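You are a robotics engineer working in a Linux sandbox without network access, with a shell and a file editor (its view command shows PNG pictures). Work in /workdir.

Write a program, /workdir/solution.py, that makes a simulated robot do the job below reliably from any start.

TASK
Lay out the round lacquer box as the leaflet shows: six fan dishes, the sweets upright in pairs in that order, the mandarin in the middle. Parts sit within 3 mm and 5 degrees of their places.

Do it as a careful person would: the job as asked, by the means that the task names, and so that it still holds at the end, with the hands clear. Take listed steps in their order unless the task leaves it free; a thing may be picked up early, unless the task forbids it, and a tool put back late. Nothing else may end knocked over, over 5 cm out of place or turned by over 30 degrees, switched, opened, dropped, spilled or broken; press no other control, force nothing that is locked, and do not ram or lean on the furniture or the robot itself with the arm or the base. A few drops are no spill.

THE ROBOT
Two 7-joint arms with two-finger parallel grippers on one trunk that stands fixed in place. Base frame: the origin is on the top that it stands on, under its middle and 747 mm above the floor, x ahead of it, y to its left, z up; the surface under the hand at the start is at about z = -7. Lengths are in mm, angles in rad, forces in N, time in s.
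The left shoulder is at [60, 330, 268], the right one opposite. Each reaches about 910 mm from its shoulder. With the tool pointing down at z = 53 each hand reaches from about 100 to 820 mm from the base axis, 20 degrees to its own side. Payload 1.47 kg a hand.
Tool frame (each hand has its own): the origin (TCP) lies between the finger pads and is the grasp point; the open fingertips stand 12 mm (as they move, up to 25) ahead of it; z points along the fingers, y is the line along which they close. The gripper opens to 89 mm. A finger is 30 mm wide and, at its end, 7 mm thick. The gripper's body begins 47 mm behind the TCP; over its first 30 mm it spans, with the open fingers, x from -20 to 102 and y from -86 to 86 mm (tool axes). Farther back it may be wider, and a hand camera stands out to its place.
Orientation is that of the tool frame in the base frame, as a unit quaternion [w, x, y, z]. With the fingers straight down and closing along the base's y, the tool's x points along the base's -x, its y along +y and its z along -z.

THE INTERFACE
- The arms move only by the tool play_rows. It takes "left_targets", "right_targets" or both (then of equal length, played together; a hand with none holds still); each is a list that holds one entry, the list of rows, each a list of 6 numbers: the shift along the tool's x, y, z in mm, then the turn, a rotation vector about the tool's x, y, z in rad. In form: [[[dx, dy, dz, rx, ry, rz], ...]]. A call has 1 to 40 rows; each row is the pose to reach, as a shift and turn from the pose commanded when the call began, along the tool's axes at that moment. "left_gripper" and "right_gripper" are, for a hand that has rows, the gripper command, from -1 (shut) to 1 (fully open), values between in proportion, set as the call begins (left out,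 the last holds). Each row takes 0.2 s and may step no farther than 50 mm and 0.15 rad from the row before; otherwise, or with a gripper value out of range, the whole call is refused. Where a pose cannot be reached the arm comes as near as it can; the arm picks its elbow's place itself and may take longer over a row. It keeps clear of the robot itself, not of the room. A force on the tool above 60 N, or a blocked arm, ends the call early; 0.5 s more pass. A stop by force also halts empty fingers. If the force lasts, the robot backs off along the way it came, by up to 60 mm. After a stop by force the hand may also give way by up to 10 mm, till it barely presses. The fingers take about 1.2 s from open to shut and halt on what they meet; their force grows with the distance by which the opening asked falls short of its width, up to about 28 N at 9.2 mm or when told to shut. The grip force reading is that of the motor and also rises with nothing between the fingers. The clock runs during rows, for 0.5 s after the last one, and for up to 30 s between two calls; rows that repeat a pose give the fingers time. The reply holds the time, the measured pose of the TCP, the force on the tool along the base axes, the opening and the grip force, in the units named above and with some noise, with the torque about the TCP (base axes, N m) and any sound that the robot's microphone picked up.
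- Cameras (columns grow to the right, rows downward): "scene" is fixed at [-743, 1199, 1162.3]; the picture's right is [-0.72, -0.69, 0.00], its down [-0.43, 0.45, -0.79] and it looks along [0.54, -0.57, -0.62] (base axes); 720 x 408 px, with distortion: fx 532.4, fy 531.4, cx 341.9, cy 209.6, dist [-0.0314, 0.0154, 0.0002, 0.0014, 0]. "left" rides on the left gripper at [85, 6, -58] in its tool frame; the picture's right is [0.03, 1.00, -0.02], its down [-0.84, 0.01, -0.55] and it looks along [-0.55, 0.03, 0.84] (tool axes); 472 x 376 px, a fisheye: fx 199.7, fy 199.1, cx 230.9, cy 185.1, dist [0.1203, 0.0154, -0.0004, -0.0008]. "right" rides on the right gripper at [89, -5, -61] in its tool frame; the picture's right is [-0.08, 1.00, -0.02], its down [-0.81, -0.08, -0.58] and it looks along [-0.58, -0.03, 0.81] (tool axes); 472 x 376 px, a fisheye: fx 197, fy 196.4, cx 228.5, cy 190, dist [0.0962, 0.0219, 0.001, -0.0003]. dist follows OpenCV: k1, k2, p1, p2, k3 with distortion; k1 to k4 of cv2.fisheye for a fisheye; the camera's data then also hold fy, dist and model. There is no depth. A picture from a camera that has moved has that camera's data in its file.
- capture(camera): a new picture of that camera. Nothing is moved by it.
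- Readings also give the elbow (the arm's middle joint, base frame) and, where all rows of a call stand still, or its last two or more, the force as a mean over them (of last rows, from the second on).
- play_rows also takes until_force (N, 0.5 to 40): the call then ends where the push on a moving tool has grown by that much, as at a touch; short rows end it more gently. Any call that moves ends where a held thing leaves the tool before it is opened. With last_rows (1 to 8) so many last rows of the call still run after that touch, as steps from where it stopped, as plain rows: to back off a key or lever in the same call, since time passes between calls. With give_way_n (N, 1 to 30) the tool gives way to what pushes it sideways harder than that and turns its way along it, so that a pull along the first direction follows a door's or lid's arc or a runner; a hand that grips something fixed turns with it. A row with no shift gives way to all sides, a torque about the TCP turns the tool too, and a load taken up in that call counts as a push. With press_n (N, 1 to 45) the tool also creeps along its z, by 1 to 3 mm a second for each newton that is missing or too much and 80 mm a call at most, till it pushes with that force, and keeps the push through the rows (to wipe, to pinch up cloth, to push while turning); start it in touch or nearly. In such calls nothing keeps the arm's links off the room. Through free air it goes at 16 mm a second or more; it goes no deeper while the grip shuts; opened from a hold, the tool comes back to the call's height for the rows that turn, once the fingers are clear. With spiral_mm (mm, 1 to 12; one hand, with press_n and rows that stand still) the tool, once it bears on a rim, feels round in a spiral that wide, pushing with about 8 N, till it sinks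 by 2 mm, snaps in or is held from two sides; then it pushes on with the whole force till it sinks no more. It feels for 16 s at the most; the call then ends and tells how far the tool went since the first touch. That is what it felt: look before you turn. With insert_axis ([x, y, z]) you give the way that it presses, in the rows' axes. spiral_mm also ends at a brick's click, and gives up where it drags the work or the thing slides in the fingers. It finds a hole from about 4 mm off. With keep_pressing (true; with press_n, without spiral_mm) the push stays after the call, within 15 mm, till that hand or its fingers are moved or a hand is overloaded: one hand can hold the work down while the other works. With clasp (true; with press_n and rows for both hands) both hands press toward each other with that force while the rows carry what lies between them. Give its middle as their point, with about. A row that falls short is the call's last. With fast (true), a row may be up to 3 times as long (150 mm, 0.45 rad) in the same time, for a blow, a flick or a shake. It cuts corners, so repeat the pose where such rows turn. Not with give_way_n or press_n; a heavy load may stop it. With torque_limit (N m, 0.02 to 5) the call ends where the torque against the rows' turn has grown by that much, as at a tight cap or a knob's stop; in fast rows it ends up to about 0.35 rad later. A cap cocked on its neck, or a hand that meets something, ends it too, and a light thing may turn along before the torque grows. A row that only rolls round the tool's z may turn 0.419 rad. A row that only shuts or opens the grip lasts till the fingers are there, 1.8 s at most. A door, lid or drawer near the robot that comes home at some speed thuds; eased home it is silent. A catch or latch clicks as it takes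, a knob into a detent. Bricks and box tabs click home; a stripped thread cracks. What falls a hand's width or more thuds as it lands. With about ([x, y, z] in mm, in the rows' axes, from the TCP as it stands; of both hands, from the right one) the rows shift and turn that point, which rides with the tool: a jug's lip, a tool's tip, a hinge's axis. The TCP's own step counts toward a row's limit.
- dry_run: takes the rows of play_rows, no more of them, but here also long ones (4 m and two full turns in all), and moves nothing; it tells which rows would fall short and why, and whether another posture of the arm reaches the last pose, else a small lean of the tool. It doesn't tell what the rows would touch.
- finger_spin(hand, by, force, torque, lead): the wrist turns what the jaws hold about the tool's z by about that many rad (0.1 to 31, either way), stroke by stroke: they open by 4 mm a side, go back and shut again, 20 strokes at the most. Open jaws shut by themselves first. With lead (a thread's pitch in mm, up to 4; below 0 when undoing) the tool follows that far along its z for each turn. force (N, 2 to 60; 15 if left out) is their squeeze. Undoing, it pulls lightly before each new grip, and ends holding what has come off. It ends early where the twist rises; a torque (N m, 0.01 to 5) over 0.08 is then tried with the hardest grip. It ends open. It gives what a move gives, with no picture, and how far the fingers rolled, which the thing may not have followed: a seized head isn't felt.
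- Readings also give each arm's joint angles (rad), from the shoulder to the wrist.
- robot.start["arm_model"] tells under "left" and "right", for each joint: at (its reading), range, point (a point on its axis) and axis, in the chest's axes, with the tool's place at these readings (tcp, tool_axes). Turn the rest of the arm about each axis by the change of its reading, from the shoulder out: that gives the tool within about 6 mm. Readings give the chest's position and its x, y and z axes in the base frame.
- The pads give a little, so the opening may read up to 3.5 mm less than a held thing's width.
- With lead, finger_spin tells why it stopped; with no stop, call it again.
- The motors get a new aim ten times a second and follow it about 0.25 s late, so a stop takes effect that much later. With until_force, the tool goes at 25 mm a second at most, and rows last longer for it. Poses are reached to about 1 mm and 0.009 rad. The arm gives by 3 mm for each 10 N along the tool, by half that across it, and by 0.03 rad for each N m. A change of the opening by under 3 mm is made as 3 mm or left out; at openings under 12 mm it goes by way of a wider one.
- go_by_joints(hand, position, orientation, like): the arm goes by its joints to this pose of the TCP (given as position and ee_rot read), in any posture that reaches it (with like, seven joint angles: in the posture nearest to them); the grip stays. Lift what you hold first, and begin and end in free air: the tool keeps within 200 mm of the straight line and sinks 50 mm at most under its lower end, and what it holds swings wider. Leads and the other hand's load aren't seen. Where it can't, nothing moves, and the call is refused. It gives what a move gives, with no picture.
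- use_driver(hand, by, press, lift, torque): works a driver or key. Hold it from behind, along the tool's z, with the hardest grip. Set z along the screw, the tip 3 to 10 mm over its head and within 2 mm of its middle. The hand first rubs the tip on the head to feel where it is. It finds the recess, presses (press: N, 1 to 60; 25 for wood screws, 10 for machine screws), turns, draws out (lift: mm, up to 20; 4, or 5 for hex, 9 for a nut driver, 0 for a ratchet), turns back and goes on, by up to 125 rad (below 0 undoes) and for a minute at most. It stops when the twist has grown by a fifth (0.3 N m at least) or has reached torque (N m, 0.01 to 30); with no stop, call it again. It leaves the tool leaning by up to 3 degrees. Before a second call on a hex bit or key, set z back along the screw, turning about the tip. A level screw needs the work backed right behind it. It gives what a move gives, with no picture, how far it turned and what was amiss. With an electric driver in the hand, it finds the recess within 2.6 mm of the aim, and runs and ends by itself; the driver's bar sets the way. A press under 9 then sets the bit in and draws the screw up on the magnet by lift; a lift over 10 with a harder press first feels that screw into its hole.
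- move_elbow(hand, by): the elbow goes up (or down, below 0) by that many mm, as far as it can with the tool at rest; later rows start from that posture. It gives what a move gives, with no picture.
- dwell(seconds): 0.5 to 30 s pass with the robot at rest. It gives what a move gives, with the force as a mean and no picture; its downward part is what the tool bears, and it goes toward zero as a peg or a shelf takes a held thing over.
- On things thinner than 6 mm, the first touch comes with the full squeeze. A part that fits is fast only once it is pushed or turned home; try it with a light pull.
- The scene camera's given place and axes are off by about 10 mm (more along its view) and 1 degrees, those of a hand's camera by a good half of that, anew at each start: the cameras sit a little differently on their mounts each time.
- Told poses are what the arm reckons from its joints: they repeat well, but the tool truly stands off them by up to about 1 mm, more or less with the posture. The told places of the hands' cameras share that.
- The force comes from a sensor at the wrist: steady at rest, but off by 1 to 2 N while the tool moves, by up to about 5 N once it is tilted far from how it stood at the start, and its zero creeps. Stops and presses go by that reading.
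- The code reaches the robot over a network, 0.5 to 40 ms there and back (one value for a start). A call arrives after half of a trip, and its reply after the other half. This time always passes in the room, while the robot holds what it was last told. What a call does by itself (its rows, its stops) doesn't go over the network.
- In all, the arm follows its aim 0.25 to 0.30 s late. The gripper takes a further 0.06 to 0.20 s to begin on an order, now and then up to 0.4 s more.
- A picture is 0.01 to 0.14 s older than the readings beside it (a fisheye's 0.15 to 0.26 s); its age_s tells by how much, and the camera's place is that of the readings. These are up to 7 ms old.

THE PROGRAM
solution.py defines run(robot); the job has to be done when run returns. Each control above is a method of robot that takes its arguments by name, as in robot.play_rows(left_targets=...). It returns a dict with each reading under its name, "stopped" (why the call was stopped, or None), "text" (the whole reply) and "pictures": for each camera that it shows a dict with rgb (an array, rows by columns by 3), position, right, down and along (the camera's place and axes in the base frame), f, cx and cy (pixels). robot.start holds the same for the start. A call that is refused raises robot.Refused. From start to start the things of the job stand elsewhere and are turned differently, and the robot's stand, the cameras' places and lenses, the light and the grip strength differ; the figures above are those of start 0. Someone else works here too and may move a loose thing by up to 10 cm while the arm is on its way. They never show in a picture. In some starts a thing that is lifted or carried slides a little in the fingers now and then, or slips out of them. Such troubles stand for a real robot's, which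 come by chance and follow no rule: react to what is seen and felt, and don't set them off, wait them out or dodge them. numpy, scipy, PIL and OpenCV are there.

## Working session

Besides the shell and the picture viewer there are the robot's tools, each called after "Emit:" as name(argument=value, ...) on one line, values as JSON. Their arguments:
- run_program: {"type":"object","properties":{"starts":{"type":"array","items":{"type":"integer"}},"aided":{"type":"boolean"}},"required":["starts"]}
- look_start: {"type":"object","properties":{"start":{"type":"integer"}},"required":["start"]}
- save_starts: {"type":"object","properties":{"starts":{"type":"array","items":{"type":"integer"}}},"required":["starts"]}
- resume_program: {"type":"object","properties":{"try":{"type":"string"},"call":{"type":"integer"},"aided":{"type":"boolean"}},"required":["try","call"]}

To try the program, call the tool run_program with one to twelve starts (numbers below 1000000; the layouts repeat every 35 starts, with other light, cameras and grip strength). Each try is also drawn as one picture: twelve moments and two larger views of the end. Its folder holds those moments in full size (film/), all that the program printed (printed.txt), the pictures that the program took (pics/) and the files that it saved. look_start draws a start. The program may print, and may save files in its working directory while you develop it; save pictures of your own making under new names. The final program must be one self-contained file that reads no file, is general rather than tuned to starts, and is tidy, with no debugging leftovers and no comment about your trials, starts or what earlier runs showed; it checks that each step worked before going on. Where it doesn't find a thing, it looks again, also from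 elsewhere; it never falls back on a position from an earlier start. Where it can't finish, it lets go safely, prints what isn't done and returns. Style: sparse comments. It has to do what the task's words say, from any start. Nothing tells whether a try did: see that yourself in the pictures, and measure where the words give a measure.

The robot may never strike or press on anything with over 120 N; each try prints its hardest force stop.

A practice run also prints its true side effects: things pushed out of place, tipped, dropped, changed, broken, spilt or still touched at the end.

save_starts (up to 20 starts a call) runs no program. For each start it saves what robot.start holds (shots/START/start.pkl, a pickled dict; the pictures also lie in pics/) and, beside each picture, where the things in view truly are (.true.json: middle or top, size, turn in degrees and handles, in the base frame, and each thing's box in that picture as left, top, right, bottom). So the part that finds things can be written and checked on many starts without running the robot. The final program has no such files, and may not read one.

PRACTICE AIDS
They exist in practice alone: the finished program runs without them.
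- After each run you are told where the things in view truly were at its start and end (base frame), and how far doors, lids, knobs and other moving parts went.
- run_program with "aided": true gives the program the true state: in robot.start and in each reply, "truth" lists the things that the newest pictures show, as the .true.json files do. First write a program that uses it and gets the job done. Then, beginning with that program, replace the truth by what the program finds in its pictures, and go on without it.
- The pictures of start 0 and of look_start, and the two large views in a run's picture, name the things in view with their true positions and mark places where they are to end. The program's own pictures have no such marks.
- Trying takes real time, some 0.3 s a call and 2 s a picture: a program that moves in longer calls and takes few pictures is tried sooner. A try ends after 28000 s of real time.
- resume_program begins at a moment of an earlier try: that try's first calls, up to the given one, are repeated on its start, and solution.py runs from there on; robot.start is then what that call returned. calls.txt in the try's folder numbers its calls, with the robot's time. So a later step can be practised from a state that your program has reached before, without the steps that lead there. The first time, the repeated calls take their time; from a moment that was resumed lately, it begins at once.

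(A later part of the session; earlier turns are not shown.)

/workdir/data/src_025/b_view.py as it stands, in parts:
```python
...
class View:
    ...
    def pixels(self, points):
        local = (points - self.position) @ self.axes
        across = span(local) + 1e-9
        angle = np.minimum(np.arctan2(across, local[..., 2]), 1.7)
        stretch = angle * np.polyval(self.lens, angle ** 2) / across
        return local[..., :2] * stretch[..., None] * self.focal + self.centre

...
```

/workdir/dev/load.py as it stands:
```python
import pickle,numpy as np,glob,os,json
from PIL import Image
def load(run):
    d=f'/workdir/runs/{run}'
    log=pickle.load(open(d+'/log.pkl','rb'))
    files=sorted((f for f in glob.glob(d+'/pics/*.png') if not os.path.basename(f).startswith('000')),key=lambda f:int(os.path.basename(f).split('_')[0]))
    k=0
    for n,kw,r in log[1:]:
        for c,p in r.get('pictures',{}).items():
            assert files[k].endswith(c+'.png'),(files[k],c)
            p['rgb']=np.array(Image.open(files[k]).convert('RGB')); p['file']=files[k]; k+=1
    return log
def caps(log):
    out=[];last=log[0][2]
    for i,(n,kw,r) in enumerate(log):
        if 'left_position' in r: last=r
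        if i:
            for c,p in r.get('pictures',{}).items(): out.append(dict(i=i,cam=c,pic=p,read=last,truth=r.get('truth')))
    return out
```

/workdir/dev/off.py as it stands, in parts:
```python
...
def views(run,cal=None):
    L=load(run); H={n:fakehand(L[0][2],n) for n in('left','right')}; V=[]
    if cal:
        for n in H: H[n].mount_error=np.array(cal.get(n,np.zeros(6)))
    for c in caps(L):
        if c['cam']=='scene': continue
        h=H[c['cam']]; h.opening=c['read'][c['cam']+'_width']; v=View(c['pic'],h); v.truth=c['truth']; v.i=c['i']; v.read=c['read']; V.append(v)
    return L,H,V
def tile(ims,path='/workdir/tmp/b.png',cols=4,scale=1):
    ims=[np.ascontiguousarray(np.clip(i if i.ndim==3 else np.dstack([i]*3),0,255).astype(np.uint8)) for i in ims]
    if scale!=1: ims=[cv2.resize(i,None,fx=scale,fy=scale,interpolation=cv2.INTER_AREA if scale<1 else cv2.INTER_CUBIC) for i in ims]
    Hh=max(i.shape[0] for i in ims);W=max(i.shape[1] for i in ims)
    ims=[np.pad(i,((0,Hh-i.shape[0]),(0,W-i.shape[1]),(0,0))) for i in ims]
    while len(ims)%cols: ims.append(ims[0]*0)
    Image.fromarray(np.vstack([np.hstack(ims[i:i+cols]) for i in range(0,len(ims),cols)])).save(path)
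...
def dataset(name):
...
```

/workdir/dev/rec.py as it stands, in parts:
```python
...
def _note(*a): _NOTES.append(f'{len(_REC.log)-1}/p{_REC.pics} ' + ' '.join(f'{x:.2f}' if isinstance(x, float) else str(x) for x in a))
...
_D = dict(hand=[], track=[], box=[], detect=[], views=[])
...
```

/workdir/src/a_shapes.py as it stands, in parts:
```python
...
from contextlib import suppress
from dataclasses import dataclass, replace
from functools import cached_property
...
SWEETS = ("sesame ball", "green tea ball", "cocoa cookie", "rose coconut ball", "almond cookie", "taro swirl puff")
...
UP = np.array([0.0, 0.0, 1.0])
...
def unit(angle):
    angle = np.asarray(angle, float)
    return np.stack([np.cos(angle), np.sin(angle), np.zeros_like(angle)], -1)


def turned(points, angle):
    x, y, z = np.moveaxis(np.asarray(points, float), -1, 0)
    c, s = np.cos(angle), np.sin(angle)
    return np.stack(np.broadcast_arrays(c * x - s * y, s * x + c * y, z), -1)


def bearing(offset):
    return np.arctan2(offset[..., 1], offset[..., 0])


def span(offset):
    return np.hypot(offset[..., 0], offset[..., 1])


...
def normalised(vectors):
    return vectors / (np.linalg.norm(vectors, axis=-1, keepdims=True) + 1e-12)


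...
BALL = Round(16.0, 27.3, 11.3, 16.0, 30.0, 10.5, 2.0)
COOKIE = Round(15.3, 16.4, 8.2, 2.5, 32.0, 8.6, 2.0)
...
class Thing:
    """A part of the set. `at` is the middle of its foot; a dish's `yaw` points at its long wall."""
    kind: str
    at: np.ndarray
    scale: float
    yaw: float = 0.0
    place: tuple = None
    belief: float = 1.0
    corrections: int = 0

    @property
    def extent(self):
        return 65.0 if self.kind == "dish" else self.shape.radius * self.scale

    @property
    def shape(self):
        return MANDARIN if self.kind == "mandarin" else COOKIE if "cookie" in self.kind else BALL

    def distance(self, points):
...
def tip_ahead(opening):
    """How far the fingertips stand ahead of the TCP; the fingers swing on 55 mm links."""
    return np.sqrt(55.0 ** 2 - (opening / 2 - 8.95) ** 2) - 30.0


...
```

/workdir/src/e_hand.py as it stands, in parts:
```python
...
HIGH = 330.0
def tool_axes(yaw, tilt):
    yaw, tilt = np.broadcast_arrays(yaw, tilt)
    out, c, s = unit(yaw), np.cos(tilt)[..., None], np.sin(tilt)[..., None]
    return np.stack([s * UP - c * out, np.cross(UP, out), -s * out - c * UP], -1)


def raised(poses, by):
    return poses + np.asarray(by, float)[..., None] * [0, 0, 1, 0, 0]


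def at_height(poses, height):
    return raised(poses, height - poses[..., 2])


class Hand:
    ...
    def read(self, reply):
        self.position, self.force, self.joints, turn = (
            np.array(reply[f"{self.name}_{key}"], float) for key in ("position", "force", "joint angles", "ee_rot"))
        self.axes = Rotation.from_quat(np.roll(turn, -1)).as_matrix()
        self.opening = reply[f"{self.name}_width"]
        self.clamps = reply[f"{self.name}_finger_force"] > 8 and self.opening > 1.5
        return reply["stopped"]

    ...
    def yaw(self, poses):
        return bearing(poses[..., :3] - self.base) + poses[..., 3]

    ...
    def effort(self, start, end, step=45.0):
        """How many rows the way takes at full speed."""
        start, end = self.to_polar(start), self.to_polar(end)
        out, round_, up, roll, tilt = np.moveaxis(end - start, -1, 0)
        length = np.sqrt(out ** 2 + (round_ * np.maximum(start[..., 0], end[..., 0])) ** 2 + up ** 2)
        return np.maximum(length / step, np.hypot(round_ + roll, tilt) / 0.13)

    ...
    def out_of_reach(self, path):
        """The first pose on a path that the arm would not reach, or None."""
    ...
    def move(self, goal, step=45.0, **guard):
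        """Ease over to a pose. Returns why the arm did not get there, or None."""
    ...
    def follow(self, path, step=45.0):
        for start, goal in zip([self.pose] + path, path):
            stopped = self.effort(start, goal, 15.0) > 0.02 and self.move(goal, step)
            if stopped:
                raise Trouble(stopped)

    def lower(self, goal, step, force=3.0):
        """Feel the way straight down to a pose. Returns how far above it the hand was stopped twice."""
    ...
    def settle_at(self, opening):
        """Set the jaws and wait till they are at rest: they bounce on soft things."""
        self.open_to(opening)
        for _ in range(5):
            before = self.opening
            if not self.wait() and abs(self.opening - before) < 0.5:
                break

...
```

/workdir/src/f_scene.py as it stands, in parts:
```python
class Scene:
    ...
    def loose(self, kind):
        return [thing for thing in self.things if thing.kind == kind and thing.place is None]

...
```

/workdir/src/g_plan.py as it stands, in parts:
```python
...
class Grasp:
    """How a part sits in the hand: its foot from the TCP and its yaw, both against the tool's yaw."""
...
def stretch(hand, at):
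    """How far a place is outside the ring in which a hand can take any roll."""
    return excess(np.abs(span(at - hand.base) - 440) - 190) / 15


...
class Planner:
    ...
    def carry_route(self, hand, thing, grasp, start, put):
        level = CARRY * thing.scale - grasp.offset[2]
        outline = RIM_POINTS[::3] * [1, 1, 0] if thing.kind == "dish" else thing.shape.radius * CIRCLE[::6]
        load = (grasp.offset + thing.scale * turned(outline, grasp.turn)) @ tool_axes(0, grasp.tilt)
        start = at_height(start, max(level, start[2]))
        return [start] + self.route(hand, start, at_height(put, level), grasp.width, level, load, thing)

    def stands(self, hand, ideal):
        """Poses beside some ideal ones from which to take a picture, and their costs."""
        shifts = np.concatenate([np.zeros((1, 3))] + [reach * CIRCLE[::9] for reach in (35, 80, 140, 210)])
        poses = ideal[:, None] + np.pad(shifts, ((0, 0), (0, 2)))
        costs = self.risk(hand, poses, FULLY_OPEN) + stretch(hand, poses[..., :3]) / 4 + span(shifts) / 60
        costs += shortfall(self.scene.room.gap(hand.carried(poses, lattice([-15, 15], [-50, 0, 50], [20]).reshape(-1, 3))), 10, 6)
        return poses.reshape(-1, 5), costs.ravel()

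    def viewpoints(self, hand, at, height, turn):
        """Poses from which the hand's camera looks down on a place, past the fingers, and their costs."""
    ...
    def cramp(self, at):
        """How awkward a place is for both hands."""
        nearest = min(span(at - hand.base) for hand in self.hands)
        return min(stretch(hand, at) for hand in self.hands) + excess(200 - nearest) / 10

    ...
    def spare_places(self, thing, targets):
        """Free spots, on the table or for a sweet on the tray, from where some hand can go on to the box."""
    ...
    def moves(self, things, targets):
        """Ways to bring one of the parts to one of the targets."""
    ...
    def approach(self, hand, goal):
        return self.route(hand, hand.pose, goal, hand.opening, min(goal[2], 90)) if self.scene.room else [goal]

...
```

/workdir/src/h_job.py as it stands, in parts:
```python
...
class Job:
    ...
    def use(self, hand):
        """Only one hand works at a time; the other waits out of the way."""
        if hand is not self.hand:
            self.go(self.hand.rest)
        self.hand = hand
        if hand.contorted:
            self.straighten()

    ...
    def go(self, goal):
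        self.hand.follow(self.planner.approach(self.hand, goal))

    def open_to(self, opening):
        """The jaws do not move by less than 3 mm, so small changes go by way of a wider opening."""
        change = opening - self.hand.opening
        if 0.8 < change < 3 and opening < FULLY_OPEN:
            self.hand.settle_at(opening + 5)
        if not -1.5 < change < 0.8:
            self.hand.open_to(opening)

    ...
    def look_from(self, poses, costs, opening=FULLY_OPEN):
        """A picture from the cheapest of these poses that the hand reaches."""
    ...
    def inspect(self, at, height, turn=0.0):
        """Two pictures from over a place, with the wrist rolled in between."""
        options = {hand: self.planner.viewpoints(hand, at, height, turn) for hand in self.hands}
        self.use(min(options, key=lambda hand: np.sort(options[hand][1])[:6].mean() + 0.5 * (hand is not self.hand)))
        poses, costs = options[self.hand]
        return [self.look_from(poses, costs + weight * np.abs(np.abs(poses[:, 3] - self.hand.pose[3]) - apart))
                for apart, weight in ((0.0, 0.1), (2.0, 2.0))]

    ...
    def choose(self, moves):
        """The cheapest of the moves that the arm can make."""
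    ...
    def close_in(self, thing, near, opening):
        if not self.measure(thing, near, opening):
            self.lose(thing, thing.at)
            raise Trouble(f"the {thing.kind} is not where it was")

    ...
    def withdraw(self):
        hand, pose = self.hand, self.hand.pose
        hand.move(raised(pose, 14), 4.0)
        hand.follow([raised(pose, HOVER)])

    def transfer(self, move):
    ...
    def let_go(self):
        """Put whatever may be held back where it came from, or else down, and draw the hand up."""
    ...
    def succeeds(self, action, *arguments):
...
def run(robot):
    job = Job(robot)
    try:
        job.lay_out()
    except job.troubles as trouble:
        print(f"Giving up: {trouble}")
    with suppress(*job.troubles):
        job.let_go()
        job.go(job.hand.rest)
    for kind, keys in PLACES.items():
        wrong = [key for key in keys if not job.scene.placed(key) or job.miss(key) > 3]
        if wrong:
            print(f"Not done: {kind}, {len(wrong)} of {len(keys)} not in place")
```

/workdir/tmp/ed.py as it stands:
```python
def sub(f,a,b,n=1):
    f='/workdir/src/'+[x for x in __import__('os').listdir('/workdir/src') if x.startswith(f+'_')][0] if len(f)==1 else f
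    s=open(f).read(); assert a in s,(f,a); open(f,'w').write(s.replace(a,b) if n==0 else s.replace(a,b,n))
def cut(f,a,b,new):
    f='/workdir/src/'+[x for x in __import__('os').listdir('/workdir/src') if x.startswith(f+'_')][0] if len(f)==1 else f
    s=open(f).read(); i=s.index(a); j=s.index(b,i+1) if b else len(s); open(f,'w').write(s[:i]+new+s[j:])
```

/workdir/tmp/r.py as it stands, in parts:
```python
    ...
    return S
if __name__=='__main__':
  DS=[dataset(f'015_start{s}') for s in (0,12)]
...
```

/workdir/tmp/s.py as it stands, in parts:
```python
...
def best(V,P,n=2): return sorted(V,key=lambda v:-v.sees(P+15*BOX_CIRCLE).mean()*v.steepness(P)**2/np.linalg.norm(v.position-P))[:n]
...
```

```bash
cd /workdir && cat > tmp/e14.py <<'E'
_X = []
def _rg(t, tilt, height, along=-8):
    w = t.shape.width * t.scale
    return Grasp(tilt, tool_axes(0, tilt) @ [along, 0, tip_ahead(w - 2) - 2] - height * UP, 0.0, w, w - 2, w + 10, 0.0)
def _truth(kind, at):
    T = next((r['truth'] for n, k, r in _REC.log[::-1] if n == 'capture' and r.get('truth')), [])
    T = [t for t in T if kind.split()[0] in t['name'] and 'centre' in t and span(np.array(t['centre']) - at) < 70]
    return T[0] if T else None
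def _drags(self):
    S = self.scene; out = []
    for i, t in enumerate([t for k in (2, 4, 0, 5) for t in S.loose(SWEETS[k])]):
        for j in range(3 if t.shape is COOKIE else 1):
            try:
                m = self.choose([m for m in self.planner.moves([t], [replace(t)])]); h = m.hand
                self.close_in(t, m.pick, 14.0); was = t.at; yaw = h.yaw(m.pick); tilt = m.pick[4] or (0, 0, 0.35)[j]
                low = tool_axes(yaw, tilt) @ [-15 if tilt else 0, 0, tip_ahead(14)]
                pose = h.poses(t.at + (t.shape.height - 3.5 * (t.shape is BALL)) * t.scale * UP - low, yaw, tilt)
                self.go(raised(pose, 35)); h.follow([raised(pose, 8)], 10.0)
                f0 = h.force[2]; F = (1.0, 1.5, 2.0, 2.5)[i % 4]; a = h.lower(raised(pose, -5), 0.6, F) - 5; f1 = h.force[2] - f0
                way = unit(yaw + (np.pi / 2, 0, 2.4)[(j + (t.shape is BALL) * i) % 3]); d = (2.0, 4.0)[(i + j) % 2]
                h.move(h.pose + np.r_[d * way, 0, 0], 1.2); f2 = h.force[2] - f0
                h.move(raised(h.pose, 12), 4.0); self.withdraw(); self.close_in(t, m.pick, 14.0)
                out.append(f'{t.kind[:2]} t{tilt:.1f} F{F} z{a:.1f} f{f1:.1f},{f2:.1f} d{d}->{turned(t.at - was, -bearing(way))[:2]}')
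            except self.troubles as e: out.append(str(e)[:30]); self.let_go()
    _note('DRAG', ' | '.join(out))
def _views(self, t, tag):
    h = self.hand; V = []
    poses, costs = self.planner.viewpoints(h, t.at, 175, h.yaw(h.pose))
    V.append(self.look_from(poses, costs + h.effort(poses, h.pose) / 8)); tr = _truth(t.kind, t.at)
    at = np.r_[tr['centre'][:2], 0] if tr else t.at
    for roll in (0.8, 2.35, 3.9, 5.5):
        V.append(self.look_from(*self.planner.stands(h, np.array([[*at[:2], 55, roll, 0.0]]))))
    _X.append(dict(kind=t.kind, up=t.up.copy(), at=t.at.copy(), v=[v.k for v in V], true=tr, true2=_truth(t.kind, t.at), tag=tag, scale=t.scale))
    _note('STATE', t.kind[:5], tag, 'lean', float(np.degrees(np.arccos(np.clip(t.up[2], -1, 1)))), tr and (tr['tilt'], _X[-1]['true2'] and _X[-1]['true2']['tilt'], np.array(tr['centre']) - t.at - h.table * UP))
    return V, _X[-1]['true2'] or tr
def _rolls(self):
    S, P = self.scene, self.planner; rng = np.random.default_rng(int(S.box.at[0] * 10))
    for kind in SWEETS:
        t = max(S.loose(kind), key=lambda t: -P.cramp(t.at)); home = replace(t); t.up = UP.copy()
        try:
            spots = [replace(t, at=s.at) for s in P.spare_places(replace(t, kind='dish'), [t])]; best = []
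            for s, h in product(spots, self.hands):
                c = sum(P.puts(h, t, _rg(t, tilt, 12), s)[1] for tilt in (-0.45, 1.05)) + 3 * stretch(h, t.at)
                best += [(c[k], k, s, h) for k in range(12)]
            best.sort(key=lambda b: b[0]); spot = best[0][2]
            while span(t.at - spot.at) > 10: self.transfer(self.choose(P.moves([t], [spot])))
            for c, k, s, h in [b for b in best if b[2] is spot][:10]:
                self.use(h); yaw = np.radians(30 * k); a, b = (_rg(t, tilt, 12).poses(h, spot.at, yaw) for tilt in (-0.45, 1.05))
                if h.out_of_reach(P.approach(h, raised(a, 60)) + [a, b]) is None: break
            _note('SPOT', spot.at, float(c), h.name, a, b)
            lean = 0
            for step, (t1, t2) in enumerate([(1.05, -0.45), (-0.45, 1.05), (1.05, -0.45), (1.05, -0.45)] if t.shape is COOKIE else
                                            [(rng.choice([0.45, 0.6, 0.75]), -0.45), (1.05, -0.45), (rng.choice([0.2, 0.5]), -0.45), (-0.45, 1.05), (-0.45, rng.choice([0.2, 0.5, 1.05]))]):
                height = lambda lean: t.scale * ((10.5 if lean < 0.3 else 15) if t.shape is BALL else 16 * np.sin(lean) + 8.2 * abs(np.cos(lean)))
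                g = _rg(t, t1, height(lean)); a = g.poses(h, t.at, yaw)
                t.up = tool_axes(yaw, t2) @ (t.up @ tool_axes(yaw, t1)); b = _rg(t, t2, height(np.arccos(np.clip(t.up[2], -1, 1)))).poses(h, spot.at, yaw)
                self.go(raised(a, 45)); self.open_to(g.width + 14); r = h.lower(a, 2.0); h.settle_at(g.tight)
                h.follow([raised(a, 25), raised(b, 25)], 30.0); h.lower(raised(b, 10), 3.0); h.lower(raised(b, -4), 1.2)
                h.move(at_height(h.pose, h.position[2] - h.table + 1.3), 2.0); h.settle_at(g.loose); self.withdraw(); t.at = spot.at.copy()
                V, tr = _views(self, t, f'{step}:{t2 - t1:.2f}')
                if tr:
                    lean = np.radians(tr['tilt']); t.up = np.cos(lean) * UP + np.sin(lean) * normalised(t.up * [1, 1, 0])
                    t.at = np.r_[tr['centre'][:2], 0] - 2.5 * (t.shape is BALL) * t.up * [1, 1, 0]
            g = _rg(t, 0.0, height(lean), 0); a = g.poses(h, t.at, yaw); self.go(raised(a, 45)); self.open_to(g.width + 14); h.lower(a, 2.0); h.settle_at(g.tight)
            puts, costs = P.puts(h, t, g, home); b = puts[costs.argmin()]
            h.follow(P.carry_route(h, t, g, a, b), 30.0); h.lower(raised(b, -3), 2.0); h.settle_at(g.loose); self.withdraw(); t.at = home.at
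        except self.troubles as e: _note('FAIL', str(e)); self.let_go()
    self.inspect(S.tray.at, 220)
def _lay(self):
    for hand in self.hands: hand.follow([at_height(hand.pose, HIGH), hand.rest])
    any(self.succeeds(self.prepare, a) for a in range(3)); _D['x'] = _X
    _drags(self); _rolls(self)
Job.lay_out = _lay
def _score(): return ''
_p2 = print
def print(*a): a[0].startswith('Not done') or _p2(*a)
E
./mk tmp/e14.py
```

```text
2018 solution.py
```

Emit:
run_program(starts=[14,22,27,25], aided=true)

```text
start 14: the program ran to its end; ended at 1976 s after 1183 calls; force stops 0; side effects: none; picture: runs/035_start14/film.png
truly, at the start (base frame, mm): round lacquer box middle [321.0, -32.0, 7.0], turned -88.0 degrees; fan dish middle [141.0, 157.0, 9.0], turned 120.0 degrees; fan dish middle [256.0, 332.0, 9.0], turned 73.0 degrees; fan dish middle [317.0, 171.0, 9.0], turned -123.0 degrees; fan dish middle [615.0, 234.0, 9.0], turned -129.0 degrees; fan dish middle [492.0, 203.0, 9.0], turned -114.0 degrees; fan dish middle [486.0, 373.0, 9.0], turned 38.0 degrees; sesame ball middle [351.0, -279.0, 15.0], turned 172.0 degrees; sesame ball middle [263.0, -344.0, 15.0], turned 81.0 degrees; green tea ball middle [286.0, -199.0, 15.0], turned 167.0 degrees; green tea ball middle [340.0, -220.0, 15.0], turned -3.0 degrees; cocoa cookie middle [246.0, -264.0, 10.0], turned -91.0 degrees; cocoa cookie middle [442.0, -311.0, 10.0], turned -81.0 degrees; rose coconut ball middle [396.0, -197.0, 15.0], turned 115.0 degrees; rose coconut ball middle [307.0, -267.0, 15.0], turned 100.0 degrees; almond cookie middle [406.0, -274.0, 10.0], turned 129.0 degrees
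truly, at the end (base frame, mm): round lacquer box middle [321.0, -32.0, 7.0], turned -88.0 degrees; fan dish middle [141.0, 157.0, 9.0], turned 120.0 degrees; fan dish middle [256.0, 332.0, 9.0], turned 73.0 degrees; fan dish middle [317.0, 171.0, 9.0], turned -123.0 degrees; fan dish middle [615.0, 234.0, 9.0], turned -129.0 degrees; fan dish middle [492.0, 203.0, 9.0], turned -114.0 degrees; fan dish middle [486.0, 373.0, 9.0], turned 38.0 degrees; sesame ball middle [428.0, -451.0, 14.0], turned -171.0 degrees; sesame ball middle [262.0, -344.0, 15.0], turned 80.0 degrees; green tea ball middle [129.0, -105.0, 11.0], turned -177.0 degrees; green tea ball middle [341.0, -220.0, 15.0], turned -3.0 degrees; cocoa cookie middle [247.0, -264.0, 10.0], turned -91.0 degrees; cocoa cookie middle [523.0, -439.0, 13.0], turned -151.0 degrees; rose coconut ball middle [396.0, -196.0, 16.0], turned 153.0 degrees; rose coconut ball middle [307.0, -267.0, 15.0], turned 100.0 degrees; almond cookie middle [406.0, -273.0, 10.0], turned 130.0 degrees

calls 1184 pics 157 real 1395 s, robot 1375 s

start 22: the program ran to its end; ended at 1603 s after 957 calls; force stops 0; side effects: sweet rose is still touched; picture: runs/035_start22/film.png
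truly, at the start (base frame, mm): round lacquer box middle [332.0, -5.0, 1.0], turned -91.0 degrees; fan dish middle [190.0, 194.0, 2.0], turned -75.0 degrees; fan dish middle [208.0, 380.0, 2.0], turned -98.0 degrees; fan dish middle [313.0, 238.0, 2.0], turned -68.0 degrees; fan dish middle [318.0, 371.0, 2.0], turned -68.0 degrees; fan dish middle [440.0, 197.0, 2.0], turned -110.0 degrees; fan dish middle [425.0, 353.0, 2.0], turned -83.0 degrees; sesame ball middle [478.0, -127.0, 9.0], turned 56.0 degrees; sesame ball middle [319.0, -302.0, 9.0], turned -9.0 degrees; green tea ball middle [443.0, -214.0, 9.0], turned 15.0 degrees; green tea ball middle [455.0, -284.0, 9.0], turned 116.0 degrees; cocoa cookie middle [391.0, -286.0, 3.0], turned 58.0 degrees; cocoa cookie middle [515.0, -250.0, 3.0], turned 152.0 degrees; rose coconut ball middle [283.0, -256.0, 9.0], turned 18.0 degrees; rose coconut ball middle [410.0, -150.0, 9.0], turned -17.0 degrees; almond cookie middle [289.0, -207.0, 3.0], turned 155.0 degrees
truly, at the end (base frame, mm): round lacquer box middle [332.0, -5.0, 1.0], turned -91.0 degrees; fan dish middle [190.0, 194.0, 2.0], turned -75.0 degrees; fan dish middle [208.0, 380.0, 2.0], turned -98.0 degrees; fan dish middle [313.0, 238.0, 2.0], turned -68.0 degrees; fan dish middle [318.0, 371.0, 2.0], turned -68.0 degrees; fan dish middle [440.0, 197.0, 2.0], turned -110.0 degrees; sesame ball middle [476.0, -128.0, 9.0], turned 55.0 degrees; sesame ball middle [368.0, -429.0, 5.0], turned -14.0 degrees; green tea ball middle [348.0, -255.0, 10.0], turned 163.0 degrees; green tea ball middle [455.0, -283.0, 9.0], turned 115.0 degrees; cocoa cookie middle [391.0, -285.0, 3.0], turned 15.0 degrees; cocoa cookie middle [514.0, -249.0, 3.0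], turned 152.0 degrees; rose coconut ball middle [283.0, -255.0, 9.0], turned 18.0 degrees; rose coconut ball middle [241.0, 685.0, 298.0], turned -89.0 degrees; almond cookie middle [292.0, -207.0, 3.0], turned 155.0 degrees; almond cookie middle [370.0, -225.0, 3.0], turned -10.0 degrees

calls 958 pics 126 real 1272 s, robot 1252 s

start 27: the program ran to its end; ended at 2229 s after 1310 calls; force stops 0; side effects: sweet green is still touched; picture: runs/035_start27/film.png
truly, at the start (base frame, mm): round lacquer box middle [353.0, 92.0, 9.0], turned -94.0 degrees; fan dish middle [150.0, 204.0, 10.0], turned -173.0 degrees; fan dish middle [278.0, 514.0, 10.0], turned 72.0 degrees; fan dish middle [247.0, 286.0, 10.0], turned -105.0 degrees; fan dish middle [393.0, 441.0, 10.0], turned -102.0 degrees; fan dish middle [402.0, 306.0, 10.0], turned 95.0 degrees; fan dish middle [527.0, 429.0, 10.0], turned -78.0 degrees; sesame ball middle [469.0, -98.0, 17.0], turned -20.0 degrees; sesame ball middle [286.0, -230.0, 17.0], turned -54.0 degrees; green tea ball middle [382.0, -117.0, 17.0], turned 130.0 degrees; green tea ball middle [354.0, -230.0, 17.0], turned 44.0 degrees; cocoa cookie middle [312.0, -171.0, 12.0], turned 46.0 degrees; cocoa cookie middle [453.0, -155.0, 12.0], turned 102.0 degrees; rose coconut ball middle [265.0, -162.0, 17.0], turned -170.0 degrees; rose coconut ball middle [373.0, -171.0, 17.0], turned 167.0 degrees; almond cookie middle [409.0, -246.0, 12.0], turned 43.0 degrees
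truly, at the end (base frame, mm): round lacquer box middle [353.0, 92.0, 9.0], turned -94.0 degrees; fan dish middle [150.0, 204.0, 10.0], turned -173.0 degrees; fan dish middle [278.0, 514.0, 10.0], turned 72.0 degrees; fan dish middle [247.0, 286.0, 10.0], turned -105.0 degrees; fan dish middle [393.0, 441.0, 10.0], turned -102.0 degrees; fan dish middle [402.0, 306.0, 10.0], turned 95.0 degrees; fan dish middle [527.0, 429.0, 10.0], turned -78.0 degrees; sesame ball middle [596.0, -308.0, 14.0], turned 176.0 degrees; sesame ball middle [284.0, -231.0, 17.0], turned -55.0 degrees; green tea ball middle [241.0, 686.0, 305.0], turned -28.0 degrees; green tea ball middle [354.0, -230.0, 17.0], turned 44.0 degrees; cocoa cookie middle [312.0, -170.0, 12.0], turned 46.0 degrees; cocoa cookie middle [452.0, -154.0, 12.0], turned 135.0 degrees; rose coconut ball middle [262.0, -162.0, 18.0], turned -96.0 degrees; rose coconut ball middle [373.0, -170.0, 17.0], turned 167.0 degrees; almond cookie middle [409.0, -246.0, 12.0], turned 43.0 degrees

calls 1311 pics 172 real 1949 s, robot 1929 s

start 25: the program ran to its end; ended at 2027 s after 1210 calls; force stops 0; side effects: none; picture: runs/035_start25/film.png
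truly, at the start (base frame, mm): round lacquer box middle [338.0, -68.0, 6.0], turned -88.0 degrees; fan dish middle [169.0, 154.0, 7.0], turned -17.0 degrees; fan dish middle [192.0, 318.0, 7.0], turned -86.0 degrees; fan dish middle [363.0, 200.0, 7.0], turned -100.0 degrees; fan dish middle [351.0, 313.0, 7.0], turned 87.0 degrees; fan dish middle [484.0, 200.0, 7.0], turned -78.0 degrees; fan dish middle [523.0, 359.0, 7.0], turned 16.0 degrees; sesame ball middle [174.0, -305.0, 14.0], turned 113.0 degrees; sesame ball middle [376.0, -388.0, 14.0], turned -11.0 degrees; green tea ball middle [246.0, -351.0, 14.0], turned -92.0 degrees; green tea ball middle [285.0, -248.0, 14.0], turned 48.0 degrees; cocoa cookie middle [299.0, -379.0, 9.0], turned 14.0 degrees; cocoa cookie middle [358.0, -440.0, 9.0], turned 137.0 degrees; rose coconut ball middle [396.0, -339.0, 14.0], turned 121.0 degrees; rose coconut ball middle [348.0, -277.0, 14.0], turned -177.0 degrees; almond cookie middle [196.0, -269.0, 9.0], turned -36.0 degrees
truly, at the end (base frame, mm): round lacquer box middle [338.0, -68.0, 6.0], turned -88.0 degrees; sesame ball middle [174.0, -304.0, 14.0], turned 115.0 degrees; green tea ball middle [246.0, -351.0, 14.0], turned -92.0 degrees; green tea ball middle [135.0, -161.0, 11.0], turned 61.0 degrees; cocoa cookie middle [299.0, -379.0, 9.0], turned 13.0 degrees; cocoa cookie middle [357.0, -440.0, 9.0], turned -165.0 degrees; rose coconut ball middle [524.0, -380.0, 11.0], turned -48.0 degrees; almond cookie middle [197.0, -269.0, 9.0], turned -36.0 degrees; almond cookie middle [464.0, -477.0, 5.0], turned -44.0 degrees; taro swirl puff middle [254.0, -277.0, 14.0], turned -153.0 degrees; taro swirl puff middle [342.0, -328.0, 15.0], turned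 -58.0 degrees; mandarin middle [228.0, -501.0, 16.0], turned -135.0 degrees; wax strawberry middle [164.0, -874.0, 25.0], turned 87.0 degrees; wax strawberry middle [160.0, -927.0, 25.0], turned -154.0 degrees; wax fruit stand middle [213.0, -930.0, 7.0], turned -94.0 degrees; wax strawberry middle [156.0, -980.0, 25.0], turned -31.0 degrees

calls 1211 pics 162 real 1427 s, robot 1408 s
```

```bash
cd /workdir; for r in runs/035_*; do cp $r/data.pkl data/$(basename $r).pkl; done; for s in 14 22; do grep DRAG runs/035_start$s/notes.txt | tr -s ' ' | sed 's/\[ /[/g' | cut -c1-1000; done; for s in 14 22 27 25; do echo == $s; grep "STATE\|FAIL\|SPOT" runs/035_start$s/notes.txt | tr -s ' ' | sed 's/^[^ ]* //; s/STATE //; s/array//; s/lean //; s/\[ /[/g; s/SPOT \(\[[^]]*\] [^ ]*\).*/SPOT \1/' | cut -c1-62 | paste -sd'|' ; done
```

```text
330/p54 DRAG co t0.0 F1.0 z-0.1 f0.0,0.0 d2.0->[-0. 0.2] | co t0.0 F1.0 z-0.1 f0.1,-0.1 d4.0->[0.4 -0.3] | co t0.3 F1.0 z-0.6 f0.5,0.3 d2.0->[1.9 0.7] | co t0.2 F1.5 z-0.1 f0.2,-0.1 d4.0->[0.2 -0.1] | co t0.2 F1.5 z-0.3 f0.0,0.2 d2.0->[0.2 -0.3] | co t0.2 F1.5 z-0.0 f0.0,-0.1 d4.0->[1.3 0.4] | al t0.0 F2.0 z-0.7 f0.4,0.3 d2.0->[0. 0.4] | al t0.0 F2.0 z-0.1 f0.3,0.1 d4.0->[-0.2 -0.3] | al t0.3 F2.0 z-0.3 f0.2,0.2 d2.0->[0.8 -0.2] | al t0.0 F2.5 z-1.1 f0.9,0.3 d4.0->[0.9 -1.1] | al t0.0 F2.5 z-0.9 f0.7,0.8 d2.0->[2.1 -1.4] | al t0.3 F2.5 z-0.5 f0.6,0.2 d4.0->[1.7 0.7] | se t0.0 F1.0 z0.9 f0.2,0.3 d2.0->[0.4 0.2] | se t0.2 F1.5 z0.9 f0.0,1.1 d4.0->[0.5 0.2] | ta t0.0 F2.0 z0.9 f0.7,1.4 d2.0->[0.8 -0.4] | ta t0.0 F2.5 z0.1 f1.2,0.5 d4.0->[1.1 -0.5]
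336/p54 DRAG co t0.0 F1.0 z-0.4 f0.5,0.3 d2.0->[-0.1 0. ] | co t0.0 F1.0 z-0.4 f0.4,0.2 d4.0->[0.2 -0.1] | co t0.3 F1.0 z-0.4 f0.4,0.1 d2.0->[0.3 0. ] | co t0.0 F1.5 z-0.3 f-0.3,-0.2 d4.0->[0.7 -0. ] | co t0.0 F1.5 z-0.3 f0.4,0.2 d2.0->[1.3 -0. ] | co t0.3 F1.5 z-0.5 f0.5,0.4 d4.0->[1.6 0.1] | al t0.0 F2.0 z-0.7 f1.0,0.6 d2.0->[1.1 -0. ] | al t0.0 F2.0 z-0.5 f1.2,0.7 d4.0->[2.3 0.1] | al t0.3 F2.0 z-0.3 f0.0,0.1 d2.0->[0.7 -0. ] | al t0.0 F2.5 z-0.1 f0.2,-0.1 d4.0->[0.2 0.6] | al t0.0 F2.5 z-0.1 f-0.2,-0.1 d2.0->[-0.2 0.1] | al t0.3 F2.5 z-0.5 f0.4,0.3 d4.0->[1.4 0.3] | se t0.0 F1.0 z1.3 f-0.1,-0.3 d2.0->[0.3 0.2] | se t0.0 F1.5 z0.9 f0.0,1.0 d4.0->[2.4 -0.6] | ta t0.0 F2.0 z1.0 f0.2,0.6 d2.0->[1.4 -0.1] | ta t0.0 F2.5 z0.2 f1.2,0.7 d4.0->[2.6 -0. ]
== 14
SPOT [428. -452. 0.] 0.13|sesam 0:-1.05 60.16 (54, 54, ([0. , 1. , 16.1]))|FAIL the arm fell short|SPOT [128. -104. 0.] 4.79|FAIL the arm fell short|SPOT [524. -440. 0.] 0.12|cocoa 0:-1.50 85.94 (91, 91, ([1. , -1. , 15.1]))|cocoa 1:1.50 5.06 (0, 0, ([1. , -1. , 8.1]))|FAIL no viewpoint is in reach|SPOT [488. -524. 0.] 0.13|rose 0:-1.05 60.16 (54, 54, ([-1. , -1. , 16.1]))|rose 1:-1.50 139.94 (145, 145, ([-1. , -1. , 14.1]))|rose 2:-0.95 160.57 (89, 89, ([-16. , -10. , 14.1]))|rose 3:1.50 174.94 (180, 180, ([-1. , 0. , 13.1]))|rose 4:0.95 125.57 (122, 122, ([0. , 0. , 14.1]))|SPOT [404. -548. 0.] 0.12|almon 0:-1.50 85.94 None|almon 1:1.50 0.00 None|almon 2:-1.50 85.94 None|almon 3:-1.50 171.89 None|SPOT [224. -524. 0.] 0.13|taro 0:-1.20 68.75 None|taro 1:-1.50 154.70 None|taro 2:-0.65 168.06 None|taro 3:1.50 106.00 None|taro 4:1.50 20.05 None
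== 22
SPOT [368. -428. 0.] 0.13|sesam 0:-1.05 60.16 (89, 89, ([1., -11., 15.]))|FAIL no viewpoint is in reach|SPOT [620. -212. 0.] 0.13|green 0:-0.90 51.57 (54, 54, ([3., -1., 17.]))|FAIL the arm fell short|SPOT [584. -356. 0.] 0.12|cocoa 0:-1.50 85.94 (91, 91, ([1., 0., 16.]))|cocoa 1:1.50 5.06 (180, 180, ([1., -34., 9.]))|cocoa 2:-1.50 94.06 (91, 91, ([-1., -2., 16.]))|cocoa 3:-1.50 5.06 (0, 0, ([0., 0., 9.]))|SPOT [164. -116. 0.] 0.13|FAIL the arm fell short|FAIL the fingers met something beside the almond cookie|SPOT [284. -464. 0.] 0.13|taro 0:-1.20 68.75 None|taro 1:-1.50 154.70 None|taro 2:-0.95 150.87 None|taro 3:1.50 123.19 None|taro 4:0.65 85.94 None
== 27
SPOT [596. -308. 0.] 0.14|sesam 0:-1.20 68.75 (89, 89, ([6. , -6. , 14.9]))|sesam 1:-1.50 174.94 (180, 180, ([1. , -1. , 13.9]))|sesam 2:-0.65 142.76 (145, 145, ([-1. , 0. , 13.9]))|FAIL no viewpoint is in reach|SPOT [176. 4. 0.] 0.14|green 0:-1.05 60.16 (54, 54, ([-1. , -1. , 16.4]))|FAIL the arm fell short|SPOT [452. -356. 0.] 0.13|cocoa 0:-1.50 85.94 (91, 91, ([1. , 0. , 14.9]))|cocoa 1:1.50 5.06 (0, 0, ([0. , -2. , 8.9]))|cocoa 2:-1.50 85.94 (91, 91, ([0. , 0. , 14.9]))|cocoa 3:-1.50 176.94 (180, 180, ([0. , -1. , 8.9]))|SPOT [140. -128. 0.] 8.26|rose 0:-0.90 51.57 (54, 54, ([-4. , 0. , 16.9]))|rose 1:-1.50 139.94 (145, 145, ([0. , 1. , 13.9]))|rose 2:-0.95 160.57 (89, 89, ([-20. , 1. , 14.9]))|rose 3:1.50 174.94 (180, 180, ([2. , 0. , 13.9]))|rose 4:1.50 94.06 (89, 89, ([-1. , 0. , 14.9]))|SPOT [464. -356. 0.] 0.13|almon 0:-1.50 85.94 None|almon 1:1.50 0.00 None|FAIL the arm fell short|SPOT [308. -368. 0.] 0.14|taro 0:-1.20 68.75 None|taro 1:-1.50 154.70 None|taro 2:-0.65 168.06 None|taro 3:1.50 106.00 None|taro 4:0.95 51.57 None
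== 25
SPOT [476. -452. 0.] 0.14|sesam 0:-0.90 51.57 (54, 54, ([-3. , 1. , 15.8]))|sesam 1:-1.50 139.94 (145, 145, ([-1. , 0. , 13.8]))|sesam 2:-0.65 177.76 (180, 180, ([0. , 0. , 12.8]))|sesam 3:1.50 94.06 (89, 89, ([-1. , -1. , 13.8]))|sesam 4:1.50 3.06 (0, 0, ([-3. , -2. , 12.8]))|SPOT [140. -164. 0.] 6.69|green 0:-1.20 68.75 (89, 89, ([-5. , 3. , 14.4]))|FAIL the arm fell short|SPOT [452. -488. 0.] 0.13|cocoa 0:-1.50 85.94 (91, 91, ([2. , 0. , 14.8]))|cocoa 1:1.50 5.06 (0, 0, ([-1. , 0. , 7.8]))|cocoa 2:-1.50 85.94 (91, 91, ([0. , 0. , 14.8]))|cocoa 3:-1.50 176.94 (180, 180, ([1. , -1. , 7.8]))|SPOT [524. -380. 0.] 0.14|rose 0:-1.05 60.16 (54, 54, ([-1. , -3. , 15.8]))|rose 1:-1.50 139.94 (145, 145, ([2. , -2. , 13.8]))|rose 2:-0.95 160.57 (123, 123, ([8. , -5. , 13.8]))|FAIL no viewpoint is in reach|SPOT [464. -476. 0.] 3.70|FAIL stopped in row 12 (right hand): the arm was blocked; the |SPOT [332. -560. 0.] 0.14|taro 0:-1.20 68.75 None|taro 1:-1.50 154.70 None|taro 2:-0.95 150.87 None|taro 3:1.50 123.19 None|taro 4:0.65 85.94 None
```

```bash
cd /workdir && cat tmp/q5.py; for s in 14 22 27 25; do grep "FAIL\|SPOT" runs/035_start$s/notes.txt | tr -s ' ' | sed 's/\[ /[/g; s/SPOT \[[^]]*\]//; s/\] \[.*/]/' | cut -c1-62 | paste -sd'|' ; done
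```

```text
exec(open('/workdir/dev/off.py').read())
L=load(sys.argv[1])
for i in range(int(sys.argv[2]),int(sys.argv[3])):
    n,k,r=L[i]; h='right' if 'right_targets' in k or k.get('hand')=='right' or k.get('camera')=='right' else 'left'
    if 'refused' in r: print(i,n,r); continue
    t=r['text']; t=t[:t.index('clock')] if 'clock' in t else t
    print(i,n,h[0],len(k.get(h+'_targets',[[]])[0]),*[r.get(h+'_'+x) for x in('position','force','joint angles')],t[:230].replace('\n',' '))
355/p56  0.13 right [428. -469.1 29. 1.9 -0.5]|391/p61 FAIL the arm fell short|419/p63  4.79 right [142.8 -95.4 29. 2.4 -0.5]|428/p63 FAIL the arm fell short|455/p65  0.12 right [532.5 -454.8 28.9 2.4 -0.5]|563/p79 FAIL no viewpoint is in reach|590/p81  0.13 right [473.2 -532.6 29. 1. -0.5]|802/p108  0.12 right [386.9 -548. 28.9 0.6 -0.5]|982/p130  0.13 right [232.6 -509.2 29. 5. -0.5]
358/p56  0.13 right [368. -445.1 29. 1.9 -0.5]|434/p65 FAIL no viewpoint is in reach|458/p67  0.13 right [634.8 -220.5 29. 2.4 -0.5]|500/p72 FAIL the arm fell short|526/p74  0.12 right [584. -373.1 28.9 1.7 -0.5]|705/p96  0.13 left [146.9 -116. 29. 1.4 -0.5]|714/p96 FAIL the arm fell short|725/p97 FAIL the fingers met something beside the almond cooki|748/p99  0.13 right [269.2 -472.5 29. 1.1 -0.5]
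354/p56  0.14 right [610.8 -316.6 29. 2.6 -0.5]|497/p75 FAIL no viewpoint is in reach|526/p77  0.14 left [167.4 -10.8 29. 2.3 -0.5]|571/p82 FAIL the arm fell short|595/p84  0.13 right [437.2 -364.5 29. 0.6 -0.5]|786/p106  8.26 right [122.9 -128. 29. 5. -0.5]|1011/p133  0.13 right [449.2 -364.5 29. 0.6 -0.5]|1084/p143 FAIL the arm fell short|1110/p145  0.14 right [299.4 -382.8 29. 1.3 -0.5]
360/p56  0.14 right [461.2 -460.6 29. 0.8 -0.5]|578/p83  6.69 left [125.2 -155.4 29. 0.9 -0.5]|615/p88 FAIL the arm fell short|640/p90  0.13 right [434.9 -488. 29. 0.4 -0.5]|817/p112  0.14 right [538.8 -388.6 29. 2.7 -0.5]|959/p131 FAIL no viewpoint is in reach|984/p133  3.70 right [449.2 -484.5 29. 0.9 -0.5]|987/p133 FAIL stopped in row 12 (right hand): the arm was bloc|1011/p135  0.14 right [314.9 -560. 29. 0.7 -0.5]
```

```bash
cd /workdir && python tmp/q5.py 035_start14 385 392 | tr -s ' ' | cut -c1-260; python tmp/q5.py 035_start14 548 555 | tr -s ' '| cut -c1-300; python tmp/q5.py 035_start25 985 988 | tr -s ' '| cut -c1-230;  python - <<'E'
import pickle
L=pickle.load(open('/workdir/runs/035_start14/log.pkl','rb'))
m=L[0][2]['arm_model']['right']; print({k:v for k,v in m.items() if k!='joints'}); [print(j) for j in m['joints']]
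E
```

```text
385 capture r 0 None None None taken
386 dry_run r 6 None None None every row is in reach
387 play_rows r 16 [427.6, -450.9, 52.6] [-0.4, 0.2, 0.0] [-2.545, -0.108, 2.244, 2.55, 0.171, 0.529, -2.485] 
388 capture r 0 None None None taken
389 play_rows r 4 [427.9, -450.6, 76.7] [-0.3, 0.1, -0.1] [-2.506, 0.002, 2.189, 2.539, 0.002, 0.6, -2.358] 
390 play_rows r 18 [428.3, -442.2, 76.1] [-0.3, 0.1, -0.1] [-2.384, 0.176, 2.135, 2.749, 1.293, 0.099, -1.778] 
391 play_rows r 18 [428.4, -440.1, 76.5] [-0.2, 0.3, -0.1] [-3.03, 0.042, 2.747, 2.608, 3.03, 0.089, -3.067] 
548 dry_run r 5 None None None every row is in reach
549 play_rows r 15 [522.8, -438.5, 52.9] [-1.1, 0.2, 0.1] [-0.806, 0.963, 0.988, 1.58, 2.265, -1.1, -1.707] 
550 capture r 0 None None None taken
551 dry_run r 5 None None None every row is in reach
552 play_rows r 15 [523.4, -439.1, 52.8] [-1.1, 0.3, 0.0] [-0.958, 1.255, 1.368, 1.635, 1.881, -1.354, -3.058] 
553 capture r 0 None None None taken
554 dry_run r 6 None None None right hand would fall short: row 1, 2, 3, 4, 5, 6 (row 1: joint 6, 7 at its end (1 is at the shoulder); short by 3.0 mm and 0.244 rad; another posture of the arm reaches the last pose)
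985 play_rows r 4 [404.8, -505.0, 103.4] [-0.8, -0.2, -0.4] [-0.115, -0.147, -0.447, 2.637, 0.407, 0.531, -1.428] 
986 play_rows r 16 [440.9, -488.3, 102.9] [0.0, -0.6, -0.3] [-0.602, 0.297, 0.738, 2.512, 1.614, -0.798, -0.653] 
987 play_rows r 16 [466.8, -474.2, 103.3] [0.2, -0.1, -0.1] [-0.161, 1.019, 0.347, 1.386, 2.203, -1.62, -0.464] 
{'at': [1.43379, -1.09432, -0.76009, 2.15793, -0.6922, 1.85598, -2.34729], 'range': [[-3.05433, 3.05433], [-2.02458, 2.05949], [-3.05433, 3.05433], [-0.05236, 3.15905], [-3.05433, 3.05433], [-1.65806, 3.10669], [-3.05433, 3.05433]], 'point': [[60.0, -330.0, 0.0], [60.0, -330.0, 0.0], [24.5, -587.9, 134.4], [62.7, -575.6, 168.3], [316.7, -388.2, 322.1], [316.7, -388.2, 322.1], [370.1, -334.0, 225.2]], 'axis': [[0.0, 0.0, 1.0], [-0.9906, 0.1365, 0.0], [-0.1213, -0.8803, 0.4587], [-0.6748, 0.4121, 0.6123], [0.6733, 0.6835, 0.2821], [-0.7124, 0.7018, 0.0], [0.0005, 0.0005, -1.0]], 'slides': [False, False, False, False, False, False, False], 'tcp': [370.2, -333.9, 75.4], 'tool_axes': [[-1.0, 0.0014, -0.0005], [0.0014, 1.0, 0.0005], [0.0005, 0.0005, -1.0]]}Traceback (most recent call last):
  File "<stdin>", line 3, in <module>
KeyError: 'joints'
```

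```bash
cd /workdir && cat > tmp/v3.py <<'E'
exec(open('/workdir/dev/off.py').read())
def crop(v,at,mm=32,px=128):
    c=v.pixels(at); d=np.linalg.norm(at-v.position); r=int(mm/d*v.focal[0]*1.05)
    return cv2.resize(cv2.getRectSubPix(v.rgb.astype(np.uint8),(2*r,2*r),(float(c[0]),float(c[1]))),(px,px),interpolation=cv2.INTER_CUBIC)
if __name__=='__main__':
  ims=[]
  D=dataset('035_start14')
  for k in (0,1,2,3,4,7,8,9,11,12,13,15):
    e=D.x[k]; at=np.r_[e['true']['centre'][:2] if e['true'] else e['at'][:2],14]
    row=[crop(D.views[i],at) for i in e['v']]; cv2.putText(row[0],f"{np.degrees(np.arccos(e['up'][2])):.0f}",(2,14),0,0.5,(255,255,255),1); ims+=row
  tile(ims,cols=10)
E
python tmp/v3.py
```

```text
Traceback (most recent call last):
  File "/workdir/tmp/v3.py", line 7, in <module>
    D=dataset('035_start14')
  File "<string>", line 54, in dataset
  File "<string>", line 43, in obj
TypeError: Thing.__init__() got an unexpected keyword argument 'up'
```

View /workdir/tmp/b.png

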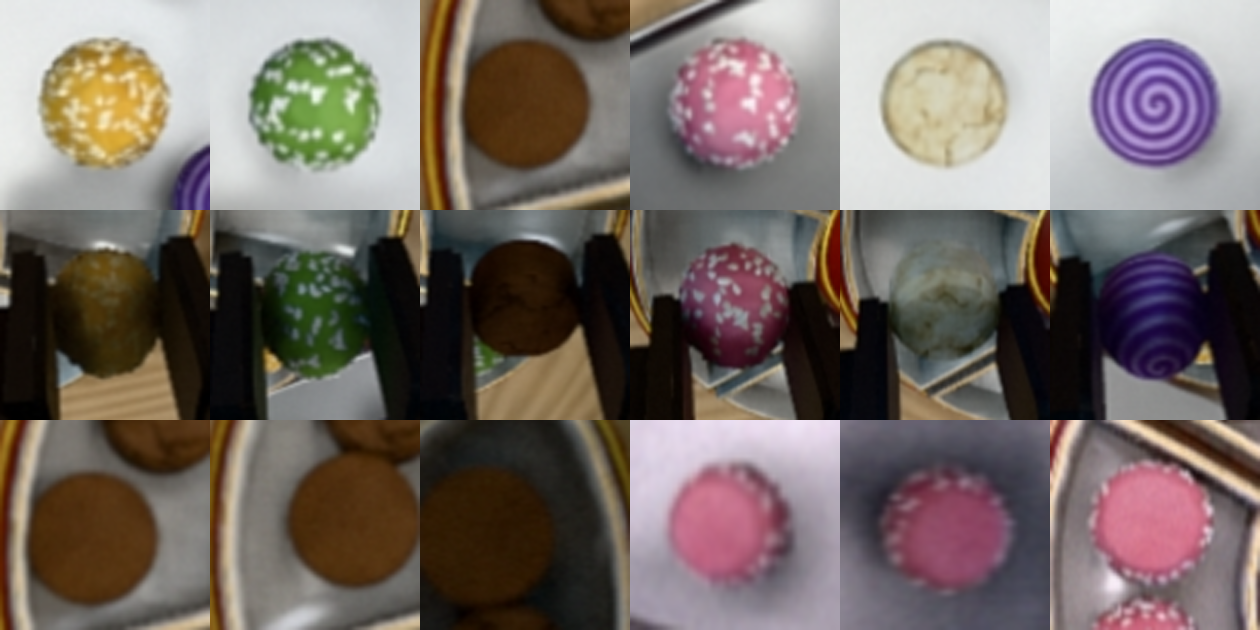

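```bash
cd /workdir && cp -r src data/src_034 && python - <<'E'
import sys; sys.path.insert(0,'tmp')
from ed import *
sub('a','from dataclasses import dataclass, replace','from dataclasses import dataclass, field, replace')
sub('a','''    corrections: int = 0
''','''    corrections: int = 0
    up: np.ndarray = field(default_factory=UP.copy)
''')
E
python tmp/v3.py
```

```text
/workdir/tmp/v3.py:10: RuntimeWarning: invalid value encountered in arccos
  row=[crop(D.views[i],at) for i in e['v']]; cv2.putText(row[0],f"{np.degrees(np.arccos(e['up'][2])):.0f}",(2,14),0,0.5,(255,255,255),1); ims+=row
```

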